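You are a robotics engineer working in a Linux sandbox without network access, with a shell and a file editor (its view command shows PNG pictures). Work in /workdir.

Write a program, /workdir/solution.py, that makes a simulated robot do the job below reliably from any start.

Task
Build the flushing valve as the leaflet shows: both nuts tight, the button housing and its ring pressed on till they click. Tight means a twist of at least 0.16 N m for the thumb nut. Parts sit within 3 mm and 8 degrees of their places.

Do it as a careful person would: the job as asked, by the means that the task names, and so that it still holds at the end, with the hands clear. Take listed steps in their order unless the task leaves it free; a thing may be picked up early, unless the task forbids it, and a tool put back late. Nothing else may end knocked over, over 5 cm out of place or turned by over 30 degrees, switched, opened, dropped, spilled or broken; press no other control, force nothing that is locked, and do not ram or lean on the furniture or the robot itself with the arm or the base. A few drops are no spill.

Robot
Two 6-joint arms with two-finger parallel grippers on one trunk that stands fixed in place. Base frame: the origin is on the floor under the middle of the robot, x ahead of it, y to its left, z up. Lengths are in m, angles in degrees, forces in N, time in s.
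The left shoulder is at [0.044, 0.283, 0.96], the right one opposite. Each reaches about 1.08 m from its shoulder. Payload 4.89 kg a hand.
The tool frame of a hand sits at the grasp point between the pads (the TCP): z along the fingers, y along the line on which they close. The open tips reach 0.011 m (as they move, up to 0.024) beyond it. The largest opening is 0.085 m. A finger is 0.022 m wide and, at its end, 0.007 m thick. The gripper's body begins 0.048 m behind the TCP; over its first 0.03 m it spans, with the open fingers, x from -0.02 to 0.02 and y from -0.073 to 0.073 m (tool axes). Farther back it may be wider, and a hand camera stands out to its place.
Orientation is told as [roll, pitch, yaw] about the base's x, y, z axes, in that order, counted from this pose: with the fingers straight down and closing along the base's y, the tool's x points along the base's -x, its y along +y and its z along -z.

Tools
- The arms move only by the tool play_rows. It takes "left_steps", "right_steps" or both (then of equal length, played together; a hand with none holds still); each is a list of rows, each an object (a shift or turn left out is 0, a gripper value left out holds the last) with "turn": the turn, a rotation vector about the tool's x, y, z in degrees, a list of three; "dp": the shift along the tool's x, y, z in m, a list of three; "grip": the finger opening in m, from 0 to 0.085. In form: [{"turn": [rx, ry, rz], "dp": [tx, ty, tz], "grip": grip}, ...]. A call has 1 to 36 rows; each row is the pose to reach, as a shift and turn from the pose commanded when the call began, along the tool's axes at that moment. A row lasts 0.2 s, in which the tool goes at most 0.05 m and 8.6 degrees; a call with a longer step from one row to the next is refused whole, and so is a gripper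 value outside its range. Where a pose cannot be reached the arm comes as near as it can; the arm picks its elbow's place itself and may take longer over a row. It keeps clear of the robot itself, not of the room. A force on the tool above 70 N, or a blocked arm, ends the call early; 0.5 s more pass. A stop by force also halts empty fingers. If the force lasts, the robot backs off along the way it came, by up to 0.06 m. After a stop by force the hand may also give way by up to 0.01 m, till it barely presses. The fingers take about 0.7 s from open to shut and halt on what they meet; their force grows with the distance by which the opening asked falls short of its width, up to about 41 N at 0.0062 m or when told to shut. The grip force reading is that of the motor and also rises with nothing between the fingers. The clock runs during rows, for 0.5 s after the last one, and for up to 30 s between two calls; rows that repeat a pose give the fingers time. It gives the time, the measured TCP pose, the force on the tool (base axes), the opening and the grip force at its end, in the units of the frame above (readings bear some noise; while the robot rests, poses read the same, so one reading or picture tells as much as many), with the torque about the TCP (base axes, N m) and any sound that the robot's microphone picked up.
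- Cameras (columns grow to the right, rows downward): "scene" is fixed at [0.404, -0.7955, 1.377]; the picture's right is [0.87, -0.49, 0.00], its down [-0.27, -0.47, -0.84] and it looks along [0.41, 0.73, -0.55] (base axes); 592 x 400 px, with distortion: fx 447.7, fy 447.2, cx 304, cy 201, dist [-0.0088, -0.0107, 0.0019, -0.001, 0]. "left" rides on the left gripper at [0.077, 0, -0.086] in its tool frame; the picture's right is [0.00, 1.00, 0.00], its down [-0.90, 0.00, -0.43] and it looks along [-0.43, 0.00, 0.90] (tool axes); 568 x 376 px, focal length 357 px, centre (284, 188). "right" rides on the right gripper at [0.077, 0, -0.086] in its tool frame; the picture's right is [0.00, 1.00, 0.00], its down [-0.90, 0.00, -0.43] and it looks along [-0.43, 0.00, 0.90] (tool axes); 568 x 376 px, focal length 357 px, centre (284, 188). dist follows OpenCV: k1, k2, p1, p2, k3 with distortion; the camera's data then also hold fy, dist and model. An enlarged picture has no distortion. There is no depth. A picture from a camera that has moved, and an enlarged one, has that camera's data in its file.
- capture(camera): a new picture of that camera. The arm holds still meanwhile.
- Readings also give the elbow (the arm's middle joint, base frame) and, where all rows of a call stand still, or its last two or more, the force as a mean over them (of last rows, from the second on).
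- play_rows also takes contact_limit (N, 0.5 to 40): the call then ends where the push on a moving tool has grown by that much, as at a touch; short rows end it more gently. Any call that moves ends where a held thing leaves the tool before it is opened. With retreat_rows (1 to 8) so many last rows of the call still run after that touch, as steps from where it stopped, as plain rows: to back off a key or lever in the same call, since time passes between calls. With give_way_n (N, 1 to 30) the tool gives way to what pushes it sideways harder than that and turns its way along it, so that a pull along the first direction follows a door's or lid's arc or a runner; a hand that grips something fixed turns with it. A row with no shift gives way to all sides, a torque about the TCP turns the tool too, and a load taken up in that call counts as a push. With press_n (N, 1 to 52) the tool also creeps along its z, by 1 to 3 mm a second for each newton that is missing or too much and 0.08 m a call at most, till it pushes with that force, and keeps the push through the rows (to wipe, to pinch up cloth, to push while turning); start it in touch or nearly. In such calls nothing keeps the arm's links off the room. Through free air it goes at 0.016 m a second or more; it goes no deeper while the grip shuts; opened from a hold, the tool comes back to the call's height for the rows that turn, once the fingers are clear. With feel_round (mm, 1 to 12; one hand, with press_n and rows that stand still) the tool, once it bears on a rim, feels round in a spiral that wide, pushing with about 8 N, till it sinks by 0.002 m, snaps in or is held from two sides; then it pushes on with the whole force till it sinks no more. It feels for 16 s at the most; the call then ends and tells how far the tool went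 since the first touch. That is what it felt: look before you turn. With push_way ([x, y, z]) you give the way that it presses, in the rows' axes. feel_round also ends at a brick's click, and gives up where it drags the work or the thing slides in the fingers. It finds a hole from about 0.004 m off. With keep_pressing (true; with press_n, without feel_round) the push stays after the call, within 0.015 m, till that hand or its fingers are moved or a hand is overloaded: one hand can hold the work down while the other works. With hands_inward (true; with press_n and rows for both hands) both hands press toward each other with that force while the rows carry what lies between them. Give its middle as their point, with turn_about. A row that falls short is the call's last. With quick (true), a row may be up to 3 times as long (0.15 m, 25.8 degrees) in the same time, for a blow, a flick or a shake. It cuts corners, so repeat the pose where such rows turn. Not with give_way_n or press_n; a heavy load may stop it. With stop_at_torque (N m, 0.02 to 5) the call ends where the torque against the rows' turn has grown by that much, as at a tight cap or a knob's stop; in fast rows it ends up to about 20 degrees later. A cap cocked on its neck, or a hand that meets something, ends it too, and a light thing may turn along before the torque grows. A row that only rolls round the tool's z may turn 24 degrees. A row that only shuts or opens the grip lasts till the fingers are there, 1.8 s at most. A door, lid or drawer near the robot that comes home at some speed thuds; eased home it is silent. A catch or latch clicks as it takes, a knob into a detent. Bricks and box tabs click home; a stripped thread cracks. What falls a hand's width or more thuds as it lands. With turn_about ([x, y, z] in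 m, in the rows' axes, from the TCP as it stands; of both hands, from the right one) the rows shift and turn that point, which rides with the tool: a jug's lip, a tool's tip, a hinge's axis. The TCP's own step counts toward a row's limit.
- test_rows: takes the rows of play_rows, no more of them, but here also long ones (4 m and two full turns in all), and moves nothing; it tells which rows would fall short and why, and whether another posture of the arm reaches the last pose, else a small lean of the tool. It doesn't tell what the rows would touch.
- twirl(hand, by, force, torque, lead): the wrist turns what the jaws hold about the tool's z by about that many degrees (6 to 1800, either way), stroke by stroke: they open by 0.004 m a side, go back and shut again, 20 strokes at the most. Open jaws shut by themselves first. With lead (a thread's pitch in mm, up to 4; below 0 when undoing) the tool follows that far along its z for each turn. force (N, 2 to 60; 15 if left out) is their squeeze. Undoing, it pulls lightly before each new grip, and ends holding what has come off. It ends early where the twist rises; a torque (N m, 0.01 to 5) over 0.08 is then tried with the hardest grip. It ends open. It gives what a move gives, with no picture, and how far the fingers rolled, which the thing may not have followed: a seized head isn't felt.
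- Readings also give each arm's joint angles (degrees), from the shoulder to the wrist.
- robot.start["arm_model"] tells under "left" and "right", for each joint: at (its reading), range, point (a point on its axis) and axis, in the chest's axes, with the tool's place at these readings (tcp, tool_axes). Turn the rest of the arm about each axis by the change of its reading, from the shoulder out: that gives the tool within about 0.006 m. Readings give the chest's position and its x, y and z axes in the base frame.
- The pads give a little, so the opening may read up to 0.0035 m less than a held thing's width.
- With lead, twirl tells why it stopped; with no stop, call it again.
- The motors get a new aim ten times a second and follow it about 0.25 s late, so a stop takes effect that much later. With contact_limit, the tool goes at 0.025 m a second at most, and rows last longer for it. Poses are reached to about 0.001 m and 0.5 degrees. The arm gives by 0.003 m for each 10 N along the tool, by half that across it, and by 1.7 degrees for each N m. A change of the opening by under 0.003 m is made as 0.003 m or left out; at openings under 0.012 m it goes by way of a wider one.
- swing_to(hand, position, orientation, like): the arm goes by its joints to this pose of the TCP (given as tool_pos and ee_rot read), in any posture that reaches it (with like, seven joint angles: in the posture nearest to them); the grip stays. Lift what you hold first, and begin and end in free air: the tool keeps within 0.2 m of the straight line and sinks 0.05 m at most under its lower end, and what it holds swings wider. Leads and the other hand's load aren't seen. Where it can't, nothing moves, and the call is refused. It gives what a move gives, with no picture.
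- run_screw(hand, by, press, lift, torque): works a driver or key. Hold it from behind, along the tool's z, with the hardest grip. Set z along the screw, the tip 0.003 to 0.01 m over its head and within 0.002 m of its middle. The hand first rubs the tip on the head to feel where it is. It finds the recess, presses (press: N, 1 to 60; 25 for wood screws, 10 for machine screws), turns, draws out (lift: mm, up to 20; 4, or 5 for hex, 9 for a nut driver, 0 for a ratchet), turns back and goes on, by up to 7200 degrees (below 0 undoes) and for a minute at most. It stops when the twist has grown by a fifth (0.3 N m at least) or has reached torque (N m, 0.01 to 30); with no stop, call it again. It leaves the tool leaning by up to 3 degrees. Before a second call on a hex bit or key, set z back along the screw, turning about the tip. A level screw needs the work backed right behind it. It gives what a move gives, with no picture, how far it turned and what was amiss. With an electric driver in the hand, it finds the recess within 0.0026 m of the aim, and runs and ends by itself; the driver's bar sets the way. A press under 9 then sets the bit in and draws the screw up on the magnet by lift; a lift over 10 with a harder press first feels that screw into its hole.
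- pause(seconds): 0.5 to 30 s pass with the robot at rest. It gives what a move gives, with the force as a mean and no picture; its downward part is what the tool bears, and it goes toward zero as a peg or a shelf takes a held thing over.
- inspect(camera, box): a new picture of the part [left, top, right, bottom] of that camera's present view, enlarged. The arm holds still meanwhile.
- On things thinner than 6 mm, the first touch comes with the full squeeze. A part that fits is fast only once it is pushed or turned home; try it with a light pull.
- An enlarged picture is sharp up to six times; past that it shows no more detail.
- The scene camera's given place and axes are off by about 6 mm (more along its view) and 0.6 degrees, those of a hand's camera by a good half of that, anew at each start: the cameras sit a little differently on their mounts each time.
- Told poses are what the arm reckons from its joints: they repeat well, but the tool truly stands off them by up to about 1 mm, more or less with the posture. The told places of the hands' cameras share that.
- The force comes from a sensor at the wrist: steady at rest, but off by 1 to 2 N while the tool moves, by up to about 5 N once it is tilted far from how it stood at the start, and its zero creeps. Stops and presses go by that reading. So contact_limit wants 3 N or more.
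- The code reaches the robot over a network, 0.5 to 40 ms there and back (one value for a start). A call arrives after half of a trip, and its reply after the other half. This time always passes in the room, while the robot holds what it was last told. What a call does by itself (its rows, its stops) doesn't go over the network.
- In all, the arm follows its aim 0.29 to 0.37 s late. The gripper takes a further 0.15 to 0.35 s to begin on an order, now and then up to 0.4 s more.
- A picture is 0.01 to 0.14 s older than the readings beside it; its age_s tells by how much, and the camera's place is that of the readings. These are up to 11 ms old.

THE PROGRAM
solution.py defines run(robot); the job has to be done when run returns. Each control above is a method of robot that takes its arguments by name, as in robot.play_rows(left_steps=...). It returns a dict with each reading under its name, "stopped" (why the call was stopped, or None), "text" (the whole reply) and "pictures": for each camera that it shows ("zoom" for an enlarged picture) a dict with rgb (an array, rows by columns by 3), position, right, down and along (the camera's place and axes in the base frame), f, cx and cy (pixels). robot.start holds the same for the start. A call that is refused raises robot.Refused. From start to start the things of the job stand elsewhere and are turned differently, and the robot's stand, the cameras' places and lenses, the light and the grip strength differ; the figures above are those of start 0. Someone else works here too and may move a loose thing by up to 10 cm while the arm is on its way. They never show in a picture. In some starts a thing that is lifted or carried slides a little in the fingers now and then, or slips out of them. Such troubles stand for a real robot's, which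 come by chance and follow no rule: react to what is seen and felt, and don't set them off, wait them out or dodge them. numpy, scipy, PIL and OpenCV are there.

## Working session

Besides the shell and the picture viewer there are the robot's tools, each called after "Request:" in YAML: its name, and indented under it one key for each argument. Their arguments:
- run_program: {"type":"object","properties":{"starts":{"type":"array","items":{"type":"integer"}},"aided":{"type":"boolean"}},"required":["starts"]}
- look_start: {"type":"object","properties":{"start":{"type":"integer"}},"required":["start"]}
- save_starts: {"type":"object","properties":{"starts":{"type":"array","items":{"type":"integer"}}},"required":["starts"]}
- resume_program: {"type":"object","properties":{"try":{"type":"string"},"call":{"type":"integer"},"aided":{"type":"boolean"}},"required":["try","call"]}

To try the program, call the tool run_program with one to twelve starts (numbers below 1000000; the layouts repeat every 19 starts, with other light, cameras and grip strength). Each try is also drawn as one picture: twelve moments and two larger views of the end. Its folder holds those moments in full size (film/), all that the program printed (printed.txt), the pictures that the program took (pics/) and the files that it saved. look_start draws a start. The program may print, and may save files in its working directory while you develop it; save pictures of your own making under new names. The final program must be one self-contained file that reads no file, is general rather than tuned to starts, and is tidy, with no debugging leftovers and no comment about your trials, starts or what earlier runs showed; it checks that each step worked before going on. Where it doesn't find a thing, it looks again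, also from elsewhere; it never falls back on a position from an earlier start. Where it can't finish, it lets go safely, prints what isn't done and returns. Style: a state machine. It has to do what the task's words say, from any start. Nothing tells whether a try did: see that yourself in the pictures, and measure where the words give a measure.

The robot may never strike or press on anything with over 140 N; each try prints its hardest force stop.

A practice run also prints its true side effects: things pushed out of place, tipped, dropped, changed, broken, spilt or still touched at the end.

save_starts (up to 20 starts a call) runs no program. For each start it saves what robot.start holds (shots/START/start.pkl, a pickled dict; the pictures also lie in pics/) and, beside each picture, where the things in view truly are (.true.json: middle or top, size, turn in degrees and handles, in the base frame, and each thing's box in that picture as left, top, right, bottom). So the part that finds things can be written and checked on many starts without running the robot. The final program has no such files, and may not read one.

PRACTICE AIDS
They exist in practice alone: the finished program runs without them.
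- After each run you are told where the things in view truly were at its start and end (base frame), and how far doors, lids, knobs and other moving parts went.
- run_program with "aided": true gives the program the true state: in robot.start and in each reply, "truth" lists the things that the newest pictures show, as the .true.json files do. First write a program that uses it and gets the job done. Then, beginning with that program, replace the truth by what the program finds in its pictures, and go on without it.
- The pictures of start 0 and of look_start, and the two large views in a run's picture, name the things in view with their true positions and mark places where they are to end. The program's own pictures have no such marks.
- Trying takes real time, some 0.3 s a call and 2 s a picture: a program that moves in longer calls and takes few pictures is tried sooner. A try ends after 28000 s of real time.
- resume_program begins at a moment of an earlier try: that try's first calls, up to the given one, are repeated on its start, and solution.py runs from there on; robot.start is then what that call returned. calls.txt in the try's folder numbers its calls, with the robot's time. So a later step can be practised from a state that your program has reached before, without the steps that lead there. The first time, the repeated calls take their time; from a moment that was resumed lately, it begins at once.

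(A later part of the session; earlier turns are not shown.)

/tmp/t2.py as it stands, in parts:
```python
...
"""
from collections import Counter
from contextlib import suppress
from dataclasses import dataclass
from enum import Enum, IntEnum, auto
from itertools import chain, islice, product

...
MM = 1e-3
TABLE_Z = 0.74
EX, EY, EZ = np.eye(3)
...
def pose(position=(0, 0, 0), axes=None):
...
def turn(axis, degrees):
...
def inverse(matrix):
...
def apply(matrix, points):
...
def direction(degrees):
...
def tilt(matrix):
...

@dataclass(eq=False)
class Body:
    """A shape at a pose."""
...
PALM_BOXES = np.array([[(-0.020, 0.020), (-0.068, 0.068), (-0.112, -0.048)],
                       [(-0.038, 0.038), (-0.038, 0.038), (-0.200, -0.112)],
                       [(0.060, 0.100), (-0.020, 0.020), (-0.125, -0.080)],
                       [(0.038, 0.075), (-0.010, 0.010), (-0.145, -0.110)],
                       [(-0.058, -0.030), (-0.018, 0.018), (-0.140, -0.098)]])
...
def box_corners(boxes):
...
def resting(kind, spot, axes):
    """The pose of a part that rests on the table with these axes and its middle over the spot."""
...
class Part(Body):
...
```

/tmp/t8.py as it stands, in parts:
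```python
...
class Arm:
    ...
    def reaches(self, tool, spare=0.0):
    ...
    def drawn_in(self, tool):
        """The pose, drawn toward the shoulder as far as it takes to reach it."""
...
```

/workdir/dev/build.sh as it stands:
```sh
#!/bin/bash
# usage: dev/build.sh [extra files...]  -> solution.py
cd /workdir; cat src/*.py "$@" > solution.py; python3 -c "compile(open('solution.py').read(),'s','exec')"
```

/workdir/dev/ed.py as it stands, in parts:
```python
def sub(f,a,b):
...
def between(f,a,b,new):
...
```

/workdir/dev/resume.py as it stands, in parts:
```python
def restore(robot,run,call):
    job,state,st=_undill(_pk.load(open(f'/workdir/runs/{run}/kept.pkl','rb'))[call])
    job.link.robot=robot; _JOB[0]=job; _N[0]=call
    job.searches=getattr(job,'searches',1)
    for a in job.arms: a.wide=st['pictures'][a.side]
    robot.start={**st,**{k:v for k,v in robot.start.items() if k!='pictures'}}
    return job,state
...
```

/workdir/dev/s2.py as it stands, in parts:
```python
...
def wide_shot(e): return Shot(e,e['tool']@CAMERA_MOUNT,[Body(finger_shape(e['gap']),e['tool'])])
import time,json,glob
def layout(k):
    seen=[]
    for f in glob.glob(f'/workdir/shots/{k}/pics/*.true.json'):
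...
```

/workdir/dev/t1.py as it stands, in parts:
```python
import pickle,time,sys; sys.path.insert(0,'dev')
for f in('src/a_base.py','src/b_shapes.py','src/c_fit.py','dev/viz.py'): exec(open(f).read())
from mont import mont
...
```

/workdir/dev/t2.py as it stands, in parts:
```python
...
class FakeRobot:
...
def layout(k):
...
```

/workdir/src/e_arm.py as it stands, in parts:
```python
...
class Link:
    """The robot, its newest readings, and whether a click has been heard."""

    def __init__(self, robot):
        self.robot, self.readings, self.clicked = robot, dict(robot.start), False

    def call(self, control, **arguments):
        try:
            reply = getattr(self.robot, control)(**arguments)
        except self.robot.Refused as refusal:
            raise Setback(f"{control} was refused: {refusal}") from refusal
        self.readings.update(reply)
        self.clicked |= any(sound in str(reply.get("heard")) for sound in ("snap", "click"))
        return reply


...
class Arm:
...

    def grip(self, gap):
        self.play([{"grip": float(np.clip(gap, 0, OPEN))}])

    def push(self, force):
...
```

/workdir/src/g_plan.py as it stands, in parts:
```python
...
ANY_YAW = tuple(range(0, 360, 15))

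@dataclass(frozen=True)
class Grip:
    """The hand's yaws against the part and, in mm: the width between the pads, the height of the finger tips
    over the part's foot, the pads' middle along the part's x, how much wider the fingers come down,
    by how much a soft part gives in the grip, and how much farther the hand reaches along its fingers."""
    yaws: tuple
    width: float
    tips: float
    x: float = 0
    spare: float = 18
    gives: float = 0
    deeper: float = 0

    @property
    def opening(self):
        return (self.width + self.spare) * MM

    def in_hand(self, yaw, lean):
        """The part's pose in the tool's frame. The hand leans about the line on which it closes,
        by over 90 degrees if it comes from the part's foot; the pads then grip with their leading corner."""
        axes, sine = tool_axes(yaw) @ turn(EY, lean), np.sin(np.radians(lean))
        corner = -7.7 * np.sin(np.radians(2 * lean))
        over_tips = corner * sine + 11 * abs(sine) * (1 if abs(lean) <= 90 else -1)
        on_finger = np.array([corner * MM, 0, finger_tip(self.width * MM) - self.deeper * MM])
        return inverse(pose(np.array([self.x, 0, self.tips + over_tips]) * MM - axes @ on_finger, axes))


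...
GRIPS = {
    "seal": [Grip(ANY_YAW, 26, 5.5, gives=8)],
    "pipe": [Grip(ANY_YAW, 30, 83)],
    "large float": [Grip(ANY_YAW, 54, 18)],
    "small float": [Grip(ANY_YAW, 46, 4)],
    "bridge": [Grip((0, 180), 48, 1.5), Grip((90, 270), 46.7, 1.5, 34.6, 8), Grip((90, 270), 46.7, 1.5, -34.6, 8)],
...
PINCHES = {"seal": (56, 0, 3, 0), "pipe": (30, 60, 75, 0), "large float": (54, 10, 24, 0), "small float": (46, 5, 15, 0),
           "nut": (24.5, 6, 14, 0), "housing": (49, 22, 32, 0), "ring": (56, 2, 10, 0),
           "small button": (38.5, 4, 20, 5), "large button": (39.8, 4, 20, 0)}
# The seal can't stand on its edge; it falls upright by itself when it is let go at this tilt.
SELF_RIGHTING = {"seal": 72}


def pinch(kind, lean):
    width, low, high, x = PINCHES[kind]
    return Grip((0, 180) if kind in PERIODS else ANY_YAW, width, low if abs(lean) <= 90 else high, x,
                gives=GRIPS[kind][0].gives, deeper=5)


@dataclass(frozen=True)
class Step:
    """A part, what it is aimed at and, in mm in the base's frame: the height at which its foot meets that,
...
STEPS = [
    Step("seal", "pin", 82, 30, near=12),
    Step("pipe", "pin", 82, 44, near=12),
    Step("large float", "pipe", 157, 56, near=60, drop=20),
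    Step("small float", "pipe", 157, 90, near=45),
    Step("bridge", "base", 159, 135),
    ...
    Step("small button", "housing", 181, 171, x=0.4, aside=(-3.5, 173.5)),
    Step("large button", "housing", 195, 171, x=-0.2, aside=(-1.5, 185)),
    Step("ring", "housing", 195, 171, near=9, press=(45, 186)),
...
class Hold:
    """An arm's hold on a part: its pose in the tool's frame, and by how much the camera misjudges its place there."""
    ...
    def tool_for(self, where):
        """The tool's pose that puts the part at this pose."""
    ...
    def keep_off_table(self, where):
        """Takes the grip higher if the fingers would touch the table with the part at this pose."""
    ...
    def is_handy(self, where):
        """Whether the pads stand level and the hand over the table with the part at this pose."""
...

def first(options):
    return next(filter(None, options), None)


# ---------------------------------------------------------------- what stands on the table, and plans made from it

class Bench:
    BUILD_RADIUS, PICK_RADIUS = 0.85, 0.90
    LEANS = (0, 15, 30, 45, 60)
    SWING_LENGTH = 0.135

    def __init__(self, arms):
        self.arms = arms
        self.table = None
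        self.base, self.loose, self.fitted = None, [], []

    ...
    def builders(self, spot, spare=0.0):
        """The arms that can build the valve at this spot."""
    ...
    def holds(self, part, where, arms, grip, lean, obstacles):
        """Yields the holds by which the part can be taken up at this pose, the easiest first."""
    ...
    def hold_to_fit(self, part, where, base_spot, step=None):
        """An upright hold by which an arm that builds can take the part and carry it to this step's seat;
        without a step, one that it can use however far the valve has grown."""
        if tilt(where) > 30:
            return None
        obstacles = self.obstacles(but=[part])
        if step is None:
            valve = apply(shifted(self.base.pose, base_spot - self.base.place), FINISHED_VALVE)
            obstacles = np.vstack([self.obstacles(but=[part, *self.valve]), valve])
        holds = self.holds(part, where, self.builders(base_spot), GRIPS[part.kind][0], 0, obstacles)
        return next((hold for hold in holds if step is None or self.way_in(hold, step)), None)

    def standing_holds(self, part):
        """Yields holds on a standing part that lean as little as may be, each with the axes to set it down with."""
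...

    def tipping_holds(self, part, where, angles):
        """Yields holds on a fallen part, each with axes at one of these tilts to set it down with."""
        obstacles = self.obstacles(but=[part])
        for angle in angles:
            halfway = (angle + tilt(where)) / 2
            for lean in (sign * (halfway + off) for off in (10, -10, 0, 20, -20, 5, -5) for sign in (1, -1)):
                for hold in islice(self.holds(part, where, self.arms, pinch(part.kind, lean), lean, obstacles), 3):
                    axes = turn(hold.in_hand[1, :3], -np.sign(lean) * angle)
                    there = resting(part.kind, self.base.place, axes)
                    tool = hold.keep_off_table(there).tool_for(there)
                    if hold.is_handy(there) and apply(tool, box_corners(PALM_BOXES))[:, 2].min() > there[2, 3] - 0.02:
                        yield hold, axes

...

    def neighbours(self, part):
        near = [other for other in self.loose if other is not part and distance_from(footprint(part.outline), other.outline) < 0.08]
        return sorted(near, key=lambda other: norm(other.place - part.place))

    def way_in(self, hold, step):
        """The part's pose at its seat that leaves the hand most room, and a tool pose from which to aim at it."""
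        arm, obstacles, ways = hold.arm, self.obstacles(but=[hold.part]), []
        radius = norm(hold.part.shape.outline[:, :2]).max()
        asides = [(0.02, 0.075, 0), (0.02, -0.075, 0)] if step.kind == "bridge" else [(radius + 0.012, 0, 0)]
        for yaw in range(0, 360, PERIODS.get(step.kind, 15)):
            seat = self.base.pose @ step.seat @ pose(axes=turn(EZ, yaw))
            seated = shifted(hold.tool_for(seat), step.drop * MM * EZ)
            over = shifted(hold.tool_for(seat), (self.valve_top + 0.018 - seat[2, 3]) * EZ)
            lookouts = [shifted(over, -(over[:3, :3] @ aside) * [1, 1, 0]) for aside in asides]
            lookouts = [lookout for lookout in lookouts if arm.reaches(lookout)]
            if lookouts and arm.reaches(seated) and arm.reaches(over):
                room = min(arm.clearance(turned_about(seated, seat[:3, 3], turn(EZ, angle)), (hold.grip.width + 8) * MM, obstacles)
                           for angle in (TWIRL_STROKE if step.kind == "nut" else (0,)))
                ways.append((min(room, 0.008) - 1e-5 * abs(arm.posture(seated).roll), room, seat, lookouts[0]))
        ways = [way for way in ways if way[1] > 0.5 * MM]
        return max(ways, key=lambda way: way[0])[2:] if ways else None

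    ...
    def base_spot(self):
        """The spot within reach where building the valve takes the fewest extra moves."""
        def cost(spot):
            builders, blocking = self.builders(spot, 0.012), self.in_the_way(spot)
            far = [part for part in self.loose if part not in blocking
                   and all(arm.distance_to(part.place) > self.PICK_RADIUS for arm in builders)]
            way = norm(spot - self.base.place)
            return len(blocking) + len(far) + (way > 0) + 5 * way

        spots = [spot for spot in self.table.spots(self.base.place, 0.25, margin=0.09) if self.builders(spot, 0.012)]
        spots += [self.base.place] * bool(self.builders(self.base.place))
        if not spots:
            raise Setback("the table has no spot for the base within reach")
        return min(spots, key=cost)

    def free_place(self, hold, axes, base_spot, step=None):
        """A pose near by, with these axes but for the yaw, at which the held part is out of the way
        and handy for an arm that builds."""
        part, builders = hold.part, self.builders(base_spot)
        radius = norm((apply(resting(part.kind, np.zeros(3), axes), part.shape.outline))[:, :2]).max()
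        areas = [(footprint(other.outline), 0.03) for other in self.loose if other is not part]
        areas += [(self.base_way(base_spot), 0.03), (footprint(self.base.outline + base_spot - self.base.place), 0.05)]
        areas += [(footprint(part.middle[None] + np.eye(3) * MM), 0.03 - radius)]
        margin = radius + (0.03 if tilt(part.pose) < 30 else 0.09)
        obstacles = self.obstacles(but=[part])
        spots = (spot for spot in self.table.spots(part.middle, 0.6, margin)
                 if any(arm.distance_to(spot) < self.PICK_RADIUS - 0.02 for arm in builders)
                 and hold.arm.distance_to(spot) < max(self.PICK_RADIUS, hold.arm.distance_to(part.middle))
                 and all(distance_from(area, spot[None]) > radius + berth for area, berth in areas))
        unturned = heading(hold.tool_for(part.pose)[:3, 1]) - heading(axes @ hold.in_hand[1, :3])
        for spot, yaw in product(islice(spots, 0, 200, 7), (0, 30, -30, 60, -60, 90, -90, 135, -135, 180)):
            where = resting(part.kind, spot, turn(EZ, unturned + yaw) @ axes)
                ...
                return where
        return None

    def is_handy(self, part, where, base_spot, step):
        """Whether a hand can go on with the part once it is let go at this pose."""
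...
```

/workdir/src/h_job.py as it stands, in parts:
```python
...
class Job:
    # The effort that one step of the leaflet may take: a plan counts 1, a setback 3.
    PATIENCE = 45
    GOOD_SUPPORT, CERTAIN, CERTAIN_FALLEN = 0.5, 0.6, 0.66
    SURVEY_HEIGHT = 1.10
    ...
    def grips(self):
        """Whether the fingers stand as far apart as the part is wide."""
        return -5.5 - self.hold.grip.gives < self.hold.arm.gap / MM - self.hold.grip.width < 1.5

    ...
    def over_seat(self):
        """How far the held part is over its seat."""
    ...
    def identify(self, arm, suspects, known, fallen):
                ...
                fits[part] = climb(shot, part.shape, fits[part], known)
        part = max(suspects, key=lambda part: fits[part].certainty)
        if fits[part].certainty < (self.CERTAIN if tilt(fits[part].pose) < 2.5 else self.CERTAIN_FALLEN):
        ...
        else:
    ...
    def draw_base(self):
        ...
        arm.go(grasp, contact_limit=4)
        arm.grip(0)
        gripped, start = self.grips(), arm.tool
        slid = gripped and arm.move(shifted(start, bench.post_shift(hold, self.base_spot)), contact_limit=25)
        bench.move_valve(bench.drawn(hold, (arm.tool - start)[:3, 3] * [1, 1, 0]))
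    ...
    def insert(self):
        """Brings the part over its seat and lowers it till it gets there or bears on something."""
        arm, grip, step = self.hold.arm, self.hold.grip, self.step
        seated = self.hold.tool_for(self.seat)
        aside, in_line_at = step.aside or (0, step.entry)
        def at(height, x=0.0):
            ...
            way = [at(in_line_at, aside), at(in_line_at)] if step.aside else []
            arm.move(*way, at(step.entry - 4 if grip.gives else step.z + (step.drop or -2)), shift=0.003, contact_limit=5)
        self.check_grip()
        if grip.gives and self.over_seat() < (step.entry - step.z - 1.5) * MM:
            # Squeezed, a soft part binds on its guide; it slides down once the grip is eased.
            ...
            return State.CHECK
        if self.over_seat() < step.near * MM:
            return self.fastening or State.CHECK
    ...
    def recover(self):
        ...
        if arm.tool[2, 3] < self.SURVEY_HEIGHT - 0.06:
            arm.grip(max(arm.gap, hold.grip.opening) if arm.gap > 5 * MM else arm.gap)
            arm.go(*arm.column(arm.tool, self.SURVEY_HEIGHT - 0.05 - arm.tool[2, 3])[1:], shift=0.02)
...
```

```bash
cd /workdir && cat > /tmp/e.py <<'E'
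from ed import *
sub('a_base.py','from collections import Counter\n','import time\nfrom collections import Counter\n')
sub('a_base.py','chain, islice, product','chain, islice, product, takewhile')
# grips
sub('g_plan.py','''    by how much a soft part gives in the grip, and how much farther the hand reaches along its fingers."""''',
'''    the little by which a soft part is squeezed, and how much farther the hand reaches along its fingers.
    All this is told in the given frame on the part."""''')
sub('g_plan.py','''    deeper: float = 0

    @property
    def opening(self):
        return (self.width + self.spare) * MM
''','''    deeper: float = 0
    frame: np.ndarray = field(default_factory=pose)

    @property
    def opening(self):
        return (self.width + self.spare) * MM

    @property
    def closing(self):
        return (self.width - self.gives) * MM if self.gives else 0
''')
sub('a_base.py','import dataclass\n','import dataclass, field\n')
sub('g_plan.py','@dataclass(frozen=True)\nclass Grip','@dataclass(eq=False)\nclass Grip')
sub('g_plan.py',"return inverse(pose(np.array([self.x, 0, self.tips + over_tips]) * MM - axes @ on_finger, axes))",
 "return inverse(self.frame @ pose(np.array([self.x, 0, self.tips + over_tips]) * MM - axes @ on_finger, axes))")
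sub('g_plan.py','Grip(ANY_YAW, 26, 5.5, gives=8)','Grip(ANY_YAW, 26, 5.5, gives=1.5)')
sub('g_plan.py','''SELF_RIGHTING = {"seal": 72}
''','''SELF_RIGHTING = {"seal": 72}
# A button that lies on its flat face is taken by its ends and rolled over onto its back.
BY_THE_ENDS = {kind: Grip((0, 180), 24.4, 2, frame=pose((flat * MM, 0, 12.2 * MM), np.transpose([side * EY, EZ, side * EX])))
               for kind, flat, side in (("small button", 4.5, 1), ("large button", 3.5, -1))}


def is_on_its_face(kind, where):
    return kind in BY_THE_ENDS and 60 < tilt(where) < 120 and tilt(where @ BY_THE_ENDS[kind].frame) < 150
''')
sub('g_plan.py','gives=GRIPS[kind][0].gives, deeper=5)','gives=2 * GRIPS[kind][0].gives, deeper=5)')
sub('g_plan.py','Step("seal", "pin", 82, 30, near=12)','Step("seal", "pin", 82, 30, near=36)')
sub('g_plan.py','x=-0.2, aside=(-1.5, 185)','x=0.4, aside=(-1.5, 186)')
sub('g_plan.py','''def first(options):
    return next(filter(None, options), None)
''','''def first(options):
    return next(filter(None, options), None)


def for_a_while(seconds, options):
    """Yields the options till trying them has taken this long."""
    deadline = time.process_time() + seconds
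    return takewhile(lambda _: time.process_time() < deadline, options)
''')
sub('g_plan.py','BUILD_RADIUS, PICK_RADIUS = 0.85, 0.90','BUILD_RADIUS, PICK_RADIUS = 0.838, 0.90')
sub('g_plan.py',"return next((hold for hold in holds if step is None or self.way_in(hold, step)), None)",
 "return next((hold for hold in for_a_while(2, holds) if step is None or self.way_in(hold, step)), None)")
between('g_plan.py','    def tipping_holds','    def neighbours','''    def tipping_holds(self, part, where, angle, by_the_ends=False):
        """Yields holds on a fallen part, each with axes to set it down with that give the grip's frame this tilt."""
        obstacles = self.obstacles(but=[part])
        for off, sign in product((10, -10, 0, 20, -20, 5, -5, 35, -35, 50, -50), (1, -1)):
            frame = BY_THE_ENDS[part.kind].frame if by_the_ends else pose()
            lean = sign * ((angle + tilt(where @ frame)) / 2 + off)
            grip = BY_THE_ENDS[part.kind] if by_the_ends else pinch(part.kind, lean)
            for hold in islice(self.holds(part, where, self.arms, grip, lean, obstacles), 3):
                axes = frame[:3, :3].T @ turn(hold.in_hand[1, :3], -sign * angle)
                there = resting(part.kind, self.base.place, axes)
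                tool = hold.keep_off_table(there).tool_for(there)
                if (hold.is_handy(there) and apply(tool, box_corners(PALM_BOXES))[:, 2].min() > TABLE_Z + 6 * MM
                        and (by_the_ends or not is_on_its_face(part.kind, there))):
                    yield hold, axes

    def righting_holds(self, part, where):
        """Yields holds that stand a fallen part up, or get it a good way there."""
        if is_on_its_face(part.kind, where):
            return self.tipping_holds(part, where, min(180, 110 + tilt(where @ BY_THE_ENDS[part.kind].frame)), True)
        return self.tipping_holds(part, where, 0 if tilt(where) < 120 else SELF_RIGHTING.get(part.kind, 90))

    def hold_to_shift(self, part, base_spot, step=None):
        """A hold and a pose to which it can shift the part, if there are any. A fallen part is righted on the way,
        or else first brought to where that can be done."""
        if tilt(part.pose) <= 30 or part.kind not in PINCHES:
            ways = [self.standing_holds(part)]
        elif is_on_its_face(part.kind, part.pose):
            ways = [self.righting_holds(part, part.pose), self.tipping_holds(part, part.pose, 0, True)]
        else:
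            ways = [self.righting_holds(part, part.pose), self.tipping_holds(part, part.pose, 90 * round(tilt(part.pose) / 90))]
        for hold, axes in chain.from_iterable(for_a_while(10, way) for way in ways):
            where = self.free_place(hold, axes, base_spot, step)
            if where is not None:
                return hold, where
        return None

''')
sub('g_plan.py',"for spot, yaw in product(islice(spots, 0, 200, 7), (0, 30, -30, 60, -60, 90, -90, 135, -135, 180)):",
"for spot, yaw in for_a_while(5, product(islice(spots, 0, 200, 7), (0, 30, -30, 60, -60, 90, -90, 135, -135, 180))):")
sub('g_plan.py',"spots += [self.base.place] * bool(self.builders(self.base.place))","spots += [self.base.place] * bool(self.builders(self.base.place, 0.004))")
# job
sub('h_job.py','PATIENCE = 45','PATIENCE = 90')
sub('h_job.py','return -5.5 - self.hold.grip.gives < self.hold.arm.gap / MM - self.hold.grip.width < 1.5','return not self.link.dropped and -5.5 < self.hold.arm.gap / MM - self.hold.grip.width < 1.5')
sub('h_job.py','"""Whether the fingers stand as far apart as the part is wide."""','"""Whether the fingers stand as far apart as the part is wide, and have not lost it."""')
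sub('h_job.py','''        arm.grip(0)
        self.holding = True
''','''        arm.grip(hold.grip.closing)
        self.holding = True
''')
between('h_job.py','        if grip.gives and self.over_seat()','        if self.over_seat() < step.near','')
sub('h_job.py','at(step.entry - 4 if grip.gives else step.z + (step.drop or -2))','at(step.z + (step.drop or -2))')
sub('h_job.py','arm, grip, step = self.hold.arm, self.hold.grip, self.step\n        seated','arm, step = self.hold.arm, self.step\n        seated')
sub('h_job.py','part = max(suspects, key=lambda part: fits[part].certainty)','part = max(suspects, key=lambda part: fits[part].certainty + 0.05 * (tilt(fits[part].pose) < 2.5))')
sub('h_job.py','arm.grip(max(arm.gap, hold.grip.opening) if arm.gap > 5 * MM else arm.gap)','arm.grip(max(arm.gap, hold.grip.opening) if arm.gap > 5 * MM else 0.012)')
sub('e_arm.py','"""The robot, its newest readings, and whether a click has been heard."""','"""The robot, its newest readings, whether a click has been heard, and whether a held thing has been lost."""')
sub('e_arm.py','self.robot, self.readings, self.clicked = robot, dict(robot.start), False','self.robot, self.readings = robot, dict(robot.start)\n        self.clicked, self.dropped = False, False')
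sub('e_arm.py','''for sound in ("snap", "click"))
''','''for sound in ("snap", "click"))
        self.dropped |= "left the tool" in str(reply.get("stopped"))
''')
sub('e_arm.py','''    def grip(self, gap):
''','''    def grip(self, gap):
        self.link.dropped = False
''')
E
PYTHONPATH=dev python3 /tmp/e.py && sed -i "s/    job.searches=getattr(job,'searches',1)/    job.link.dropped=False/" dev/resume.py && cat > dev/t9.py <<'E'
# every step is reachable at the largest build radius
j=Job(FakeRobot(0)); b=j.bench; P=layout(0)
for k in (0,3,9):
  j=Job(FakeRobot(k)); b=j.bench
  for arm in j.arms:
    bad=[]
    for hd,yaw in product((-35,-15,0),range(0,180,30)):
        b.fitted=[]; b.loose=[]; spot=arm.shoulder+Bench.BUILD_RADIUS*direction(hd*arm.sign); spot[2]=TABLE_Z+0.002
        b.base=Part('base',pose(spot,turn(EZ,yaw)))
        for step in STEPS:
            part=Part(step.kind,pose()); g=GRIPS[step.kind][0]
            ok=[bool(b.way_in(Hold(arm,part,g,g.in_hand(y,0)),step)) for y in (g.yaws if len(g.yaws)==2 else (0,))]
            if not all(ok): bad.append((hd,yaw,step.kind,ok))
            part.pose=b.base.pose@step.seat; b.fitted.append(part)
    print(k,arm.side,bad)
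E
cat src/*.py dev/truth.py <(sed '/^if __name__/,$d' dev/t2.py) dev/t9.py > /tmp/t9.py && time python3 /tmp/t9.py && time dev/dry.sh
```

```text
0 left [(-35, 60, 'small button', [False, True]), (-35, 120, 'large button', [True, False]), (-35, 150, 'nut', [False]), (-35, 150, 'large button', [False, False]), (-15, 0, 'large button', [True, False]), (-15, 90, 'small button', [False, True]), (-15, 150, 'large button', [True, False]), (0, 0, 'large button', [True, False]), (0, 90, 'small button', [False, True]), (0, 150, 'large button', [True, False])]
0 right [(-35, 30, 'large button', [True, False]), (-35, 120, 'small button', [False, True]), (-15, 0, 'large button', [True, False]), (-15, 90, 'small button', [False, True]), (0, 0, 'large button', [True, False]), (0, 90, 'small button', [False, True]), (0, 150, 'large button', [True, False])]
3 left [(-35, 60, 'small button', [False, True]), (-35, 120, 'large button', [True, False]), (-35, 150, 'nut', [False]), (-35, 150, 'large button', [False, False]), (-15, 0, 'large button', [True, False]), (-15, 90, 'small button', [False, True]), (-15, 150, 'large button', [True, False]), (0, 0, 'large button', [True, False]), (0, 90, 'small button', [False, True]), (0, 150, 'large button', [True, False])]
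3 right [(-35, 30, 'large button', [True, False]), (-35, 120, 'small button', [False, True]), (-15, 0, 'large button', [True, False]), (-15, 90, 'small button', [False, True]), (0, 0, 'large button', [True, False]), (0, 90, 'small button', [False, True]), (0, 150, 'large button', [True, False])]
9 left [(-35, 60, 'small button', [False, True]), (-35, 120, 'large button', [True, False]), (-35, 150, 'nut', [False]), (-35, 150, 'large button', [False, False]), (-15, 0, 'large button', [True, False]), (-15, 90, 'small button', [False, True]), (-15, 150, 'large button', [True, False]), (0, 0, 'large button', [True, False]), (0, 90, 'small button', [False, True]), (0, 150, 'large button', [True, False])]
9 right [(-35, 30, 'large button', [True, False]), (-35, 120, 'small button', [False, True]), (-15, 0, 'large button', [True, False]), (-15, 90, 'small button', [False, True]), (0, 0, 'large button', [True, False]), (0, 90, 'small button', [False, True]), (0, 150, 'large button', [True, False])]
0 n=12; cal l0.86; pipe:l0 g0 t0>0 17cm; large float:l0 g0 t0>0 27cm; drag l45 [-16. -15.]; cal l0.77; cal r0.82 1.4s
1 n=12; cal r0.80; small float:r15 g0 t0>0 7cm; large button:r15 g0 t0>0 25cm; cal l0.95; seal:l0 g0 t0>0 20cm 0.5s
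2 n=12; cal r0.97; seal:r0 g0 t0>0 18cm; large button:r0 g0 t0>0 17cm; drag r60 [-22.  -2.]; cal l0.82; cal r0.75 1.4s
3 n=12; cal l0.93; pipe:l15 g0 t0>0 16cm; large float:l0 g0 t0>0 17cm; cal r0.82; bridge:r15 g0 t0>0 27cm; small button:r15 g0 t0>0 6cm; housing:r15 g0 t0>0 17cm 0.3s
4 n=12; cal l1.04; small float:l0 g0 t0>0 12cm; drag l60 [-17.  12.]; cal l0.83; cal r0.83 1.3s
5 n=12; cal r0.86; drag r60 [-3. -0.]; cal r0.83; large float:r15 g0 t0>0 7cm 1.4s
6 n=12; cal r0.84; pipe:r0 g0 t0>0 21cm; small button:r0 g0 t0>0 17cm; drag r60 [-9.  6.]; cal l0.82; large button:l30 g0 t0>0 13cm; cal r0.79 2.2s
7 n=12; cal l0.97; small float:l0 g0 t0>0 22cm; cal r0.91; nut:r0 g0 t0>0 7cm; drag r60 [-14.   5.]; cal l0.82; pipe:l15 g0 t0>0 5cm; cal r0.81 1.7s
8 n=12; cal l0.91; small button:l0 g0 t0>0 11cm; cal r0.94; nut:r0 g0 t0>0 5cm; drag l60 [-13.  -2.]; cal l0.81; pipe:l15 g0 t0>0 4cm; cal r0.82; bridge:r15 g0 t0>0 20cm 1.8s
9 n=12; cal l1.00; pipe:l45 g0 t0>0 33cm; cal r0.84 0.3s
10 n=12; cal l0.85; pipe:l30 g0 t0>0 22cm; small float:l0 g0 t0>0 14cm; cal r0.71; seal:r45 g0 t0>0 29cm 0.8s
11 n=12; cal l0.89; small button:l0 g0 t0>0 17cm; drag l60 [-14.   1.]; cal l0.77; cal r0.82 1.9s
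12 n=12; cal r0.79; bridge:r30 g1 t0>0 11cm; small button:r30 g0 t0>0 16cm; cal l0.76; seal:l15 g0 t0>0 9cm 0.3s
13 n=12; cal l0.90; large button:l0 g0 t0>0 7cm; cal r0.81; drag r60 [-7.  3.]; bridge:r15 g0 t0>0 5cm; cal l0.82; nut:l30 g0 t0>0 14cm; nut:r45 g0 t0>0 18cm 2.2s
14 n=12; cal l0.92; drag l60 [-17.   3.]; cal r0.82; small button:r15 g0 t0>0 5cm; cal l0.75 1.8s
15 n=12; cal l0.84; pipe:l30 g0 t0>0 14cm; bridge:l45 g1 t0>0 30cm; cal r0.96; housing:r0 g0 t0>0 6cm 0.4s
16 n=12; cal r0.89; small float:r0 g0 t0>0 10cm; drag r60 [-7. -0.]; cal l0.95; pipe:l0 g0 t0>0 15cm; cal r0.82; bridge:r0 g2 t0>0 6cm 1.3s
17 n=12; cal l1.05; seal:l0 g0 t0>0 11cm; pipe:l15 g0 t0>0 18cm; cal r0.92; drag r60 [-17.  16.]; cal l0.82; nut:l15 g0 t0>0 9cm; cal r0.82 1.1s
18 n=12; cal r0.93; drag r60 [-8. -9.]; cal l0.95; large float:l0 g0 t0>0 18cm; cal r0.83 1.4s
real	0m47.717s
user	0m46.300s
sys	0m1.144s

real	0m41.023s
user	1m15.995s
sys	0m0.734s
```

```bash
cd /workdir && cat > /tmp/e.py <<'E'
from ed import *
sub('g_plan.py','BUILD_RADIUS, PICK_RADIUS = 0.838, 0.90','BUILD_RADIUS, PICK_RADIUS = 0.834, 0.90')
sub('g_plan.py','''            lookouts = [lookout for lookout in lookouts if arm.reaches(lookout)]
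            if lookouts and arm.reaches(seated) and arm.reaches(over):''','''            lookout = arm.drawn_in(max(lookouts, key=arm.reaches))
            if all(arm.reaches(tool) for tool in (lookout, over, seated)):''')
sub('g_plan.py','room, seat, lookouts[0]))','room, seat, lookout))')
E
PYTHONPATH=dev python3 /tmp/e.py; sed -i 's/for k in (0,3,9)/for k in (0,)/; s/if not all(ok)/if not any(ok)/; s/range(0,180,30)/range(0,180,15)/' dev/t9.py; cat src/*.py dev/truth.py <(sed '/^if __name__/,$d' dev/t2.py) dev/t9.py > /tmp/t9.py && python3 /tmp/t9.py; cat src/*.py dev/truth.py <(sed '/^if __name__/,$d' dev/t2.py) dev/t8.py > /tmp/t8.py; (timeout 500 python3 /tmp/t8.py '[1,4,7]' > /tmp/o1 2>&1 & timeout 500 python3 /tmp/t8.py '[2,9,12]' > /tmp/o2 2>&1; wait); sort /tmp/o1 /tmp/o2 | awk -F: '{if ($1!=k) printf "\n%s:", $1; k=$1; printf "%s |", $2}'
```

```text
0 left []
0 right []

housing 180: [12] l(-35>55) t90 l(-38>55) t0 OK 0s | [1] r(-35>55) t90 r(-38>55) t0 OK 0s | [2] r(-35>55) t90 r(-25>65) t0 OK 1s | [4] l(-35>55) t90 l(-38>55) t0 OK 0s | [7] l(-35>55) t90 r(56>-35) t0 OK 0s | [9] FAIL 2s |
housing 85: [12] r(-35>53) t0 OK 0s | [1] l(19>8) t90 r(-25>65) t0 OK 1s | [2] l(-19>-8) t90 l(-38>55) t0 OK 4s | [4] r(-17>-12) t90 r(-38>55) t0 OK 0s | [7] r(-19>-8) t90 r(-38>55) t0 OK 3s | [9] r(-35>52) t0 OK 0s |
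large button -90: [12] l(-10>-10) t90 r(-35>55) t0 OK 2s | [1] r(10>10) t90 r(-25>65) t0 OK 0s | [2] r(-35>55) t0 OK 0s | [4] r(-35>55) t0 OK 0s | [7] l(-25>65) t0 OK 0s | [9] r(-25>65) t0 OK 0s |
large button 180: [12] r(20>20) t180 l(-35>55) t90 r(-25>65) t0 OK 2s | [1] r(-35>55) t90 r(-25>65) t0 OK 0s | [2] r(-35>55) t90 r(-35>55) t0 OK 0s | [4] l(10>10) t180 l(-35>55) t90 l(-35>55) t0 OK 1s | [7] r(-35>55) t90 r(-35>55) t0 OK 0s | [9] FAIL 0s |
large button 90: [12] r(-45>65) t90 r(25>-45) t90 r(-35>55) t0 OK 2s | [1] r(-45>65) t90 r(25>-45) t90 r(-25>65) t0 OK 0s | [2] l(65>-45) t90 l(45>-25) t90 l(-25>65) t0 OK 0s | [4] l(-10>-10) t90 l(-45>65) t90 l(15>-55) t90 l(-25>65) t0 OK 2s | [7] l(-45>65) t90 l(15>-55) t90 l(-35>55) t0 OK 1s | [9] FAIL 1s |
large float 90: [12] l(-38>55) t0 OK 0s | [1] r(18>10) t90 r(-38>55) t0 OK 1s | [2] r(-29>65) t0 OK 1s | [4] r(-29>65) t0 OK 0s | [7] l(18>10) t90 l(-38>55) t0 OK 0s | [9] r(-20>-20) t90 r(-25>65) t0 OK 0s |
nut 180: [12] OK 0s | [12] r(-35>55) t90 l(-38>55) t0 OK 1s | [1] OK 0s | [1] r(-35>55) t90 r(-38>55) t0 OK 1s | [2] OK 0s | [2] r(-35>55) t90 r(-25>65) t0 OK 1s | [4] OK 0s | [4] r(-35>55) t90 r(-29>65) t0 OK 4s | [7] OK 0s | [7] l(-35>55) t90 l(-25>65) t0 OK 1s | [9] OK 0s | [9] r(0>0) t180 r(-35>55) t90 r(-29>65) t0 OK 6s |
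nut 90: [12] OK 0s | [12] r(52>50) t90 l(-38>55) t0 OK 2s | [1] OK 0s | [1] r(-35>55) t0 OK 0s | [2] OK 0s | [2] l(52>50) t90 r(-35>55) t0 OK 5s | [4] OK 0s | [4] l(-38>55) t0 OK 0s | [7] OK 0s | [7] r(-38>55) t0 OK 0s | [9] OK 0s | [9] l(18>10) t90 l(-38>55) t0 OK 1s |
pipe 180: [12] r(-35>55) t90 r(-38>55) t0 OK 0s | [1] r(-55>35) t90 r(-38>55) t0 OK 1s | [2] l(-35>55) t90 l(-38>55) t0 OK 0s | [4] l(-35>55) t90 l(-38>55) t0 OK 0s | [7] l(-35>55) t90 l(-38>55) t0 OK 0s | [9] r(10>10) t180 r(10>10) t180 r(10>10) t180 r(10>10) t180 r(10>10) t180 r(10>10) t180 8s |
pipe 93: [12] l(17>11) t90 l(-38>55) t0 OK 0s | [1] l(-39>57) t0 OK 0s | [2] r(-39>57) t0 OK 0s | [4] r(-39>57) t0 OK 0s | [7] r(-39>56) t0 OK 0s | [9] r(-39>57) t0 OK 0s |
ring 180: [12] l(-35>55) t90 l(-38>55) t0 OK 2s | [1] r(-35>55) t90 r(-38>55) t0 OK 0s | [2] r(-35>55) t90 l(-38>55) t0 OK 1s | [4] l(-35>55) t90 r(56>-35) t0 OK 0s | [7] r(-35>55) t90 r(-29>65) t0 OK 1s | [9] r(-35>55) t90 r(-25>65) t0 OK 1s |
ring 90: [12] r(-38>55) t0 OK 0s | [1] l(-38>55) t0 OK 0s | [2] r(-38>55) t0 OK 0s | [4] r(-38>55) t0 OK 0s | [7] r(-29>65) t0 OK 1s | [9] r(-38>55) t0 OK 0s |
seal 180: [12] l(-44>64) t72 OK 1s | [1] r(-44>64) t72 OK 1s | [2] l(-49>59) t72 OK 3s | [4] r(-44>64) t72 OK 2s | [7] r(-44>64) t72 OK 3s | [9] r(-44>64) t72 OK 1s |
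small button -90: [12] r(65>-45) t90 r(0>70) t90 r(-35>55) t0 OK 1s | [1] r(-45>65) t90 l(25>-45) t90 r(-35>55) t0 OK 1s | [2] l(-45>65) t90 l(0>70) t90 r(-35>55) t0 OK 1s | [4] l(65>-45) t90 l(45>-25) t90 l(-25>65) t0 OK 0s | [7] FAIL 1s | [9] ringr(0>0) t0 ringr(0>0) t0 FAIL 4s |
small button 180: [12] r(-35>55) t90 r(-35>55) t0 OK 0s | [1] FAIL 1s | [2] r(10>10) t180 l(-35>55) t90 r(-25>65) t0 OK 1s | [4] l(-35>55) t90 l(-35>55) t0 OK 0s | [7] r(-35>55) t90 r(-35>55) t0 OK 0s | [9] r(10>10) t180 r(-35>55) t90 l(-25>65) t0 OK 2s |
small button 90: [12] l(-10>-10) t90 l(-25>65) t0 OK 1s | [1] r(-35>55) t0 OK 0s | [2] r(-35>55) t0 OK 0s | [4] l(-20>-20) t90 l(-35>55) t0 OK 1s | [7] l(10>10) t90 l(-35>55) t0 OK 2s | [9] l(-35>55) t0 OK 0s |
small float 90: [12] r(-38>55) t0 OK 0s | [1] r(-35>55) t0 OK 0s | [2] l(-29>65) t0 OK 0s | [4] r(-38>55) t0 OK 0s | [7] r(18>10) t90 l(56>-35) t0 OK 2s | [9] r(-35>55) t0 OK 0s |
```

```bash
cd /workdir && echo "Job.PATIENCE=36" >> dev/drop.py && dev/build.sh dev/truth.py dev/hooks.py dev/drop.py
```

```text
(no output)
```

Request:
run_program:
  starts: [1,3,5,10,16,18]
  aided: true

```text
start 1: the program ran to its end; ended at 1105 s after 886 calls; force stops 0; side effects: none; picture: runs/026_start1/film.png
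truly, at the start (base frame, m): flushing valve base middle [0.811, -0.158, 0.819], turned 103.0 degrees; valve seal middle [0.913, 0.128, 0.747], turned -48.0 degrees; overflow pipe middle [0.649, 0.034, 0.796], turned 62.0 degrees; large float middle [0.779, 0.092, 0.757], turned -138.0 degrees; small float middle [0.898, -0.024, 0.75], turned 41.0 degrees; valve bridge middle [0.908, -0.344, 0.745], turned 143.0 degrees; large button middle [0.929, -0.125, 0.752], turned 41.0 degrees; small button middle [0.643, -0.447, 0.752], turned -37.0 degrees; thumb nut middle [0.803, -0.303, 0.748], turned 67.0 degrees; thumb nut middle [0.76, -0.024, 0.748], turned -74.0 degrees; button housing middle [0.66, -0.556, 0.758], turned -88.0 degrees; button ring middle [0.723, -0.406, 0.747], turned 168.0 degrees
truly, at the end (base frame, m): flushing valve base middle [0.81, -0.158, 0.819], turned 103.0 degrees; valve seal middle [0.878, -0.141, 0.752], turned -83.0 degrees; overflow pipe middle [0.649, 0.034, 0.796], turned 62.0 degrees; large float middle [0.779, 0.092, 0.757], turned -138.0 degrees; small float middle [0.825, 0.004, 0.75], turned 41.0 degrees; valve bridge middle [0.908, -0.344, 0.745], turned 143.0 degrees; large button middle [0.69, -0.04, 0.752], turned 70.0 degrees; small button middle [0.643, -0.447, 0.752], turned -37.0 degrees; thumb nut middle [0.803, -0.303, 0.748], turned 67.0 degrees; thumb nut middle [0.76, -0.024, 0.748], turned -74.0 degrees; button housing middle [0.66, -0.556, 0.758], turned -88.0 degrees; button ring middle [0.723, -0.406, 0.747], turned 168.0 degrees
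pick: the seal is not where it was
aim: dropped
set_down: the seal is not where it was
Not done: seal, pipe, large float, small float, bridge, nut, nut, housing, small button, large button, ring

start 3: the program ran to its end; ended at 858 s after 696 calls; force stops 0; side effects: none; picture: runs/026_start3/film.png
truly, at the start (base frame, m): flushing valve base middle [0.822, -0.119, 0.819], turned 113.0 degrees; valve seal middle [0.858, 0.015, 0.747], turned -92.0 degrees; overflow pipe middle [0.95, 0.048, 0.796], turned 100.0 degrees; large float middle [0.855, 0.132, 0.757], turned -138.0 degrees; small float middle [0.692, 0.138, 0.75], turned 162.0 degrees; valve bridge middle [0.972, -0.211, 0.745], turned 81.0 degrees; large button middle [0.685, -0.161, 0.752], turned 10.0 degrees; small button middle [0.977, -0.4, 0.752], turned -128.0 degrees; thumb nut middle [0.787, -0.362, 0.748], turned 140.0 degrees; thumb nut middle [0.653, -0.391, 0.748], turned 6.0 degrees; button housing middle [0.966, -0.087, 0.758], turned -113.0 degrees; button ring middle [0.878, -0.391, 0.747], turned -113.0 degrees
truly, at the end (base frame, m): flushing valve base middle [0.819, -0.122, 0.819], turned 110.0 degrees; valve seal middle [0.871, -0.147, 0.767], turned 154.0 degrees; overflow pipe middle [0.75, 0.005, 0.796], turned 100.0 degrees; large float middle [0.78, 0.08, 0.757], turned -138.0 degrees; small float middle [0.692, 0.138, 0.75], turned 162.0 degrees; valve bridge middle [0.706, -0.279, 0.745], turned 81.0 degrees; large button middle [0.685, -0.161, 0.752], turned 10.0 degrees; small button middle [0.931, -0.461, 0.752], turned -128.0 degrees; thumb nut middle [0.787, -0.362, 0.748], turned 140.0 degrees; thumb nut middle [0.653,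 -0.391, 0.748], turned 6.0 degrees; button housing middle [0.87, -0.294, 0.758], turned -113.0 degrees; button ring middle [0.878, -0.391, 0.747], turned -113.0 degrees
set_down: the seal is not where it was
aim: dropped
plan: no hand gets at what is needed next
set_down: the seal is not where it was
set_down: the seal is not where it was
Not done: seal, pipe, large float, small float, bridge, nut, nut, housing, small button, large button, ring

start 5: the program ran to its end; ended at 547 s after 434 calls; force stops 0; side effects: none; picture: runs/026_start5/film.png
truly, at the start (base frame, m): flushing valve base middle [0.905, -0.267, 0.819], turned -99.0 degrees; valve seal middle [0.637, -0.034, 0.747], turned 122.0 degrees; overflow pipe middle [0.729, 0.113, 0.796], turned -155.0 degrees; large float middle [0.922, -0.053, 0.757], turned 0.0 degrees; small float middle [0.681, 0.193, 0.75], turned 172.0 degrees; valve bridge middle [0.755, -0.059, 0.745], turned 84.0 degrees; large button middle [0.711, -0.164, 0.752], turned 96.0 degrees; small button middle [0.669, -0.347, 0.752], turned -71.0 degrees; thumb nut middle [0.825, -0.034, 0.748], turned -144.0 degrees; thumb nut middle [0.737, -0.214, 0.748], turned 97.0 degrees; button housing middle [0.688, -0.469, 0.758], turned -178.0 degrees; button ring middle [0.894, -0.413, 0.747], turned -66.0 degrees
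truly, at the end (base frame, m): flushing valve base middle [0.87, -0.277, 0.819], turned -113.0 degrees; valve seal middle [0.87, -0.276, 0.777], turned 127.0 degrees; overflow pipe middle [0.763, -0.043, 0.764], turned 36.0 degrees; large float middle [0.879, -0.07, 0.757], turned -11.0 degrees; small float middle [0.681, 0.193, 0.75], turned 172.0 degrees; valve bridge middle [0.753, -0.059, 0.745], turned 86.0 degrees; large button middle [0.711, -0.164, 0.752], turned 96.0 degrees; small button middle [0.669, -0.347, 0.752], turned -71.0 degrees; thumb nut middle [1.337, 0.395, 0.75], turned -20.0 degrees; thumb nut middle [0.737, -0.214, 0.748], turned 97.0 degrees; button housing middle [0.688, -0.469, 0.758], turned -178.0 degrees; button ring middle [0.894, -0.413, 0.747], turned -66.0 degrees
aim: dropped
aim: the seal is not seen in the fingers
set_down: the seal is not where it was
aim: dropped
survey: not found on the table: nut
Not done: pipe, large float, small float, bridge, nut, nut, housing, small button, large button, ring

start 10: the program ran to its end; ended at 987 s after 784 calls; force stops 0; side effects: none; picture: runs/026_start10/film.png
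truly, at the start (base frame, m): flushing valve base middle [0.71, -0.13, 0.819], turned -134.0 degrees; valve seal middle [0.867, 0.054, 0.747], turned -75.0 degrees; overflow pipe middle [1.007, 0.096, 0.796], turned 30.0 degrees; large float middle [0.714, 0.135, 0.757], turned -176.0 degrees; small float middle [0.889, 0.162, 0.75], turned 140.0 degrees; valve bridge middle [0.876, -0.092, 0.745], turned 10.0 degrees; large button middle [0.677, 0.056, 0.752], turned 22.0 degrees; small button middle [0.912, -0.204, 0.752], turned -81.0 degrees; thumb nut middle [0.862, -0.169, 0.748], turned -97.0 degrees; thumb nut middle [0.729, -0.392, 0.748], turned 93.0 degrees; button housing middle [0.792, -0.456, 0.758], turned 133.0 degrees; button ring middle [0.753, -0.296, 0.747], turned -87.0 degrees
truly, at the end (base frame, m): flushing valve base middle [0.71, -0.13, 0.819], turned -134.0 degrees; valve seal middle [0.864, -0.331, 0.747], turned 5.0 degrees; overflow pipe middle [0.837, -0.022, 0.796], turned 30.0 degrees; large float middle [0.714, 0.135, 0.757], turned -176.0 degrees; small float middle [0.78, 0.079, 0.75], turned 140.0 degrees; valve bridge middle [0.854, -0.219, 0.745], turned 24.0 degrees; large button middle [0.677, 0.056, 0.752], turned 22.0 degrees; small button middle [0.951, -0.223, 0.752], turned 99.0 degrees; thumb nut middle [0.857, -0.159, 0.748], turned -77.0 degrees; thumb nut middle [0.729, -0.392, 0.748], turned 93.0 degrees; button housing middle [0.792, -0.456, 0.758], turned 133.0 degrees; button ring middle [0.753, -0.296, 0.747], turned -87.0 degrees
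set_down: the pipe is not where it was
set_down: the right arm was stopped: stopped in row 13 (right hand): the held thing left the tool; the commanded pose is now the measured one
aim: dropped
aim: the seal is not seen in the fingers
set_down: the seal met something over the table
Not done: seal, pipe, large float, small float, bridge, nut, nut, housing, small button, large button, ring

start 16: the program ran to its end; ended at 2811 s after 1933 calls; force stops 0; side effects: none; picture: runs/026_start16/film.png
truly, at the start (base frame, m): flushing valve base middle [0.907, -0.134, 0.819], turned 169.0 degrees; valve seal middle [0.851, -0.003, 0.747], turned -148.0 degrees; overflow pipe middle [0.869, 0.122, 0.796], turned 153.0 degrees; large float middle [0.7, 0.074, 0.757], turned 59.0 degrees; small float middle [0.757, -0.141, 0.75], turned 40.0 degrees; valve bridge middle [0.983, -0.432, 0.745], turned -1.0 degrees; large button middle [0.71, -0.346, 0.752], turned -123.0 degrees; small button middle [0.795, 0.064, 0.752], turned 77.0 degrees; thumb nut middle [0.729, -0.065, 0.748], turned -159.0 degrees; thumb nut middle [0.673, -0.153, 0.748], turned 79.0 degrees; button housing middle [0.858, -0.317, 0.758], turned 163.0 degrees; button ring middle [0.803, -0.51, 0.747], turned 26.0 degrees
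truly, at the end (base frame, m): flushing valve base middle [0.842, -0.177, 0.819], turned -174.0 degrees; valve seal middle [0.842, -0.176, 0.777], turned -114.0 degrees; overflow pipe middle [0.842, -0.176, 0.841], turned 39.0 degrees; large float middle [0.842, -0.176, 0.813], turned 82.0 degrees; small float middle [0.842, -0.177, 0.84], turned 166.0 degrees; valve bridge middle [0.842, -0.176, 0.88], turned 6.0 degrees; large button middle [0.71, -0.346, 0.752], turned -123.0 degrees; small button middle [1.062, 0.173, 0.748], turned -177.0 degrees; thumb nut middle [0.887, -0.172, 0.893], turned 148.0 degrees; thumb nut middle [0.798, -0.181, 0.893], turned 19.0 degrees; button housing middle [0.842, -0.176, 0.903], turned 168.0 degrees; button ring middle [0.803, -0.511, 0.747], turned 26.0 degrees
aim: dropped
aim: dropped
aim: dropped
aim: dropped
aim: dropped
aim: dropped
plan: no hand gets at what is needed next
plan: no hand gets at what is needed next
plan: no hand gets at what is needed next
plan: no hand gets at what is needed next
plan: no hand gets at what is needed next
plan: no hand gets at what is needed next
plan: no hand gets at what is needed next
Not done: small button, large button, ring

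start 18: the program ran to its end; ended at 1525 s after 911 calls; force stops 0; side effects: none; picture: runs/026_start18/film.png
truly, at the start (base frame, m): flushing valve base middle [0.914, -0.045, 0.819], turned 9.0 degrees; valve seal middle [0.684, 0.057, 0.747], turned 136.0 degrees; overflow pipe middle [0.766, 0.078, 0.796], turned 91.0 degrees; large float middle [0.906, 0.13, 0.757], turned -67.0 degrees; small float middle [0.771, -0.002, 0.75], turned -55.0 degrees; valve bridge middle [0.916, -0.337, 0.745], turned 89.0 degrees; large button middle [0.814, -0.328, 0.752], turned 128.0 degrees; small button middle [0.709, -0.112, 0.752], turned 42.0 degrees; thumb nut middle [0.877, -0.434, 0.748], turned -170.0 degrees; thumb nut middle [0.821, -0.242, 0.748], turned 166.0 degrees; button housing middle [0.69, -0.259, 0.758], turned 69.0 degrees; button ring middle [0.675, -0.438, 0.747], turned -41.0 degrees
truly, at the end (base frame, m): flushing valve base middle [0.83, -0.128, 0.819], turned 31.0 degrees; valve seal middle [0.83, -0.128, 0.777], turned -179.0 degrees; overflow pipe middle [0.83, -0.128, 0.84], turned 77.0 degrees; large float middle [0.83, -0.128, 0.813], turned 107.0 degrees; small float middle [0.83, -0.128, 0.84], turned -70.0 degrees; valve bridge middle [0.829, -0.128, 0.88], turned -149.0 degrees; large button middle [0.814, -0.328, 0.752], turned 128.0 degrees; small button middle [0.709, -0.112, 0.752], turned 42.0 degrees; thumb nut middle [0.791, -0.151, 0.893], turned 161.0 degrees; thumb nut middle [0.868, -0.105, 0.893], turned 72.0 degrees; button housing middle [0.906, -0.086, 0.763], turned -125.0 degrees; button ring middle [0.675, -0.438, 0.747], turned -41.0 degrees
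aim: dropped
aim: dropped
insert: the bridge caught on its way in
aim: dropped
aim: dropped
plan: no hand gets at what is needed next
plan: no hand gets at what is needed next
plan: no hand gets at what is needed next
plan: no hand gets at what is needed next
plan: no hand gets at what is needed next
plan: no hand gets at what is needed next
plan: no hand gets at what is needed next
Not done: housing, small button, large button, ring
```

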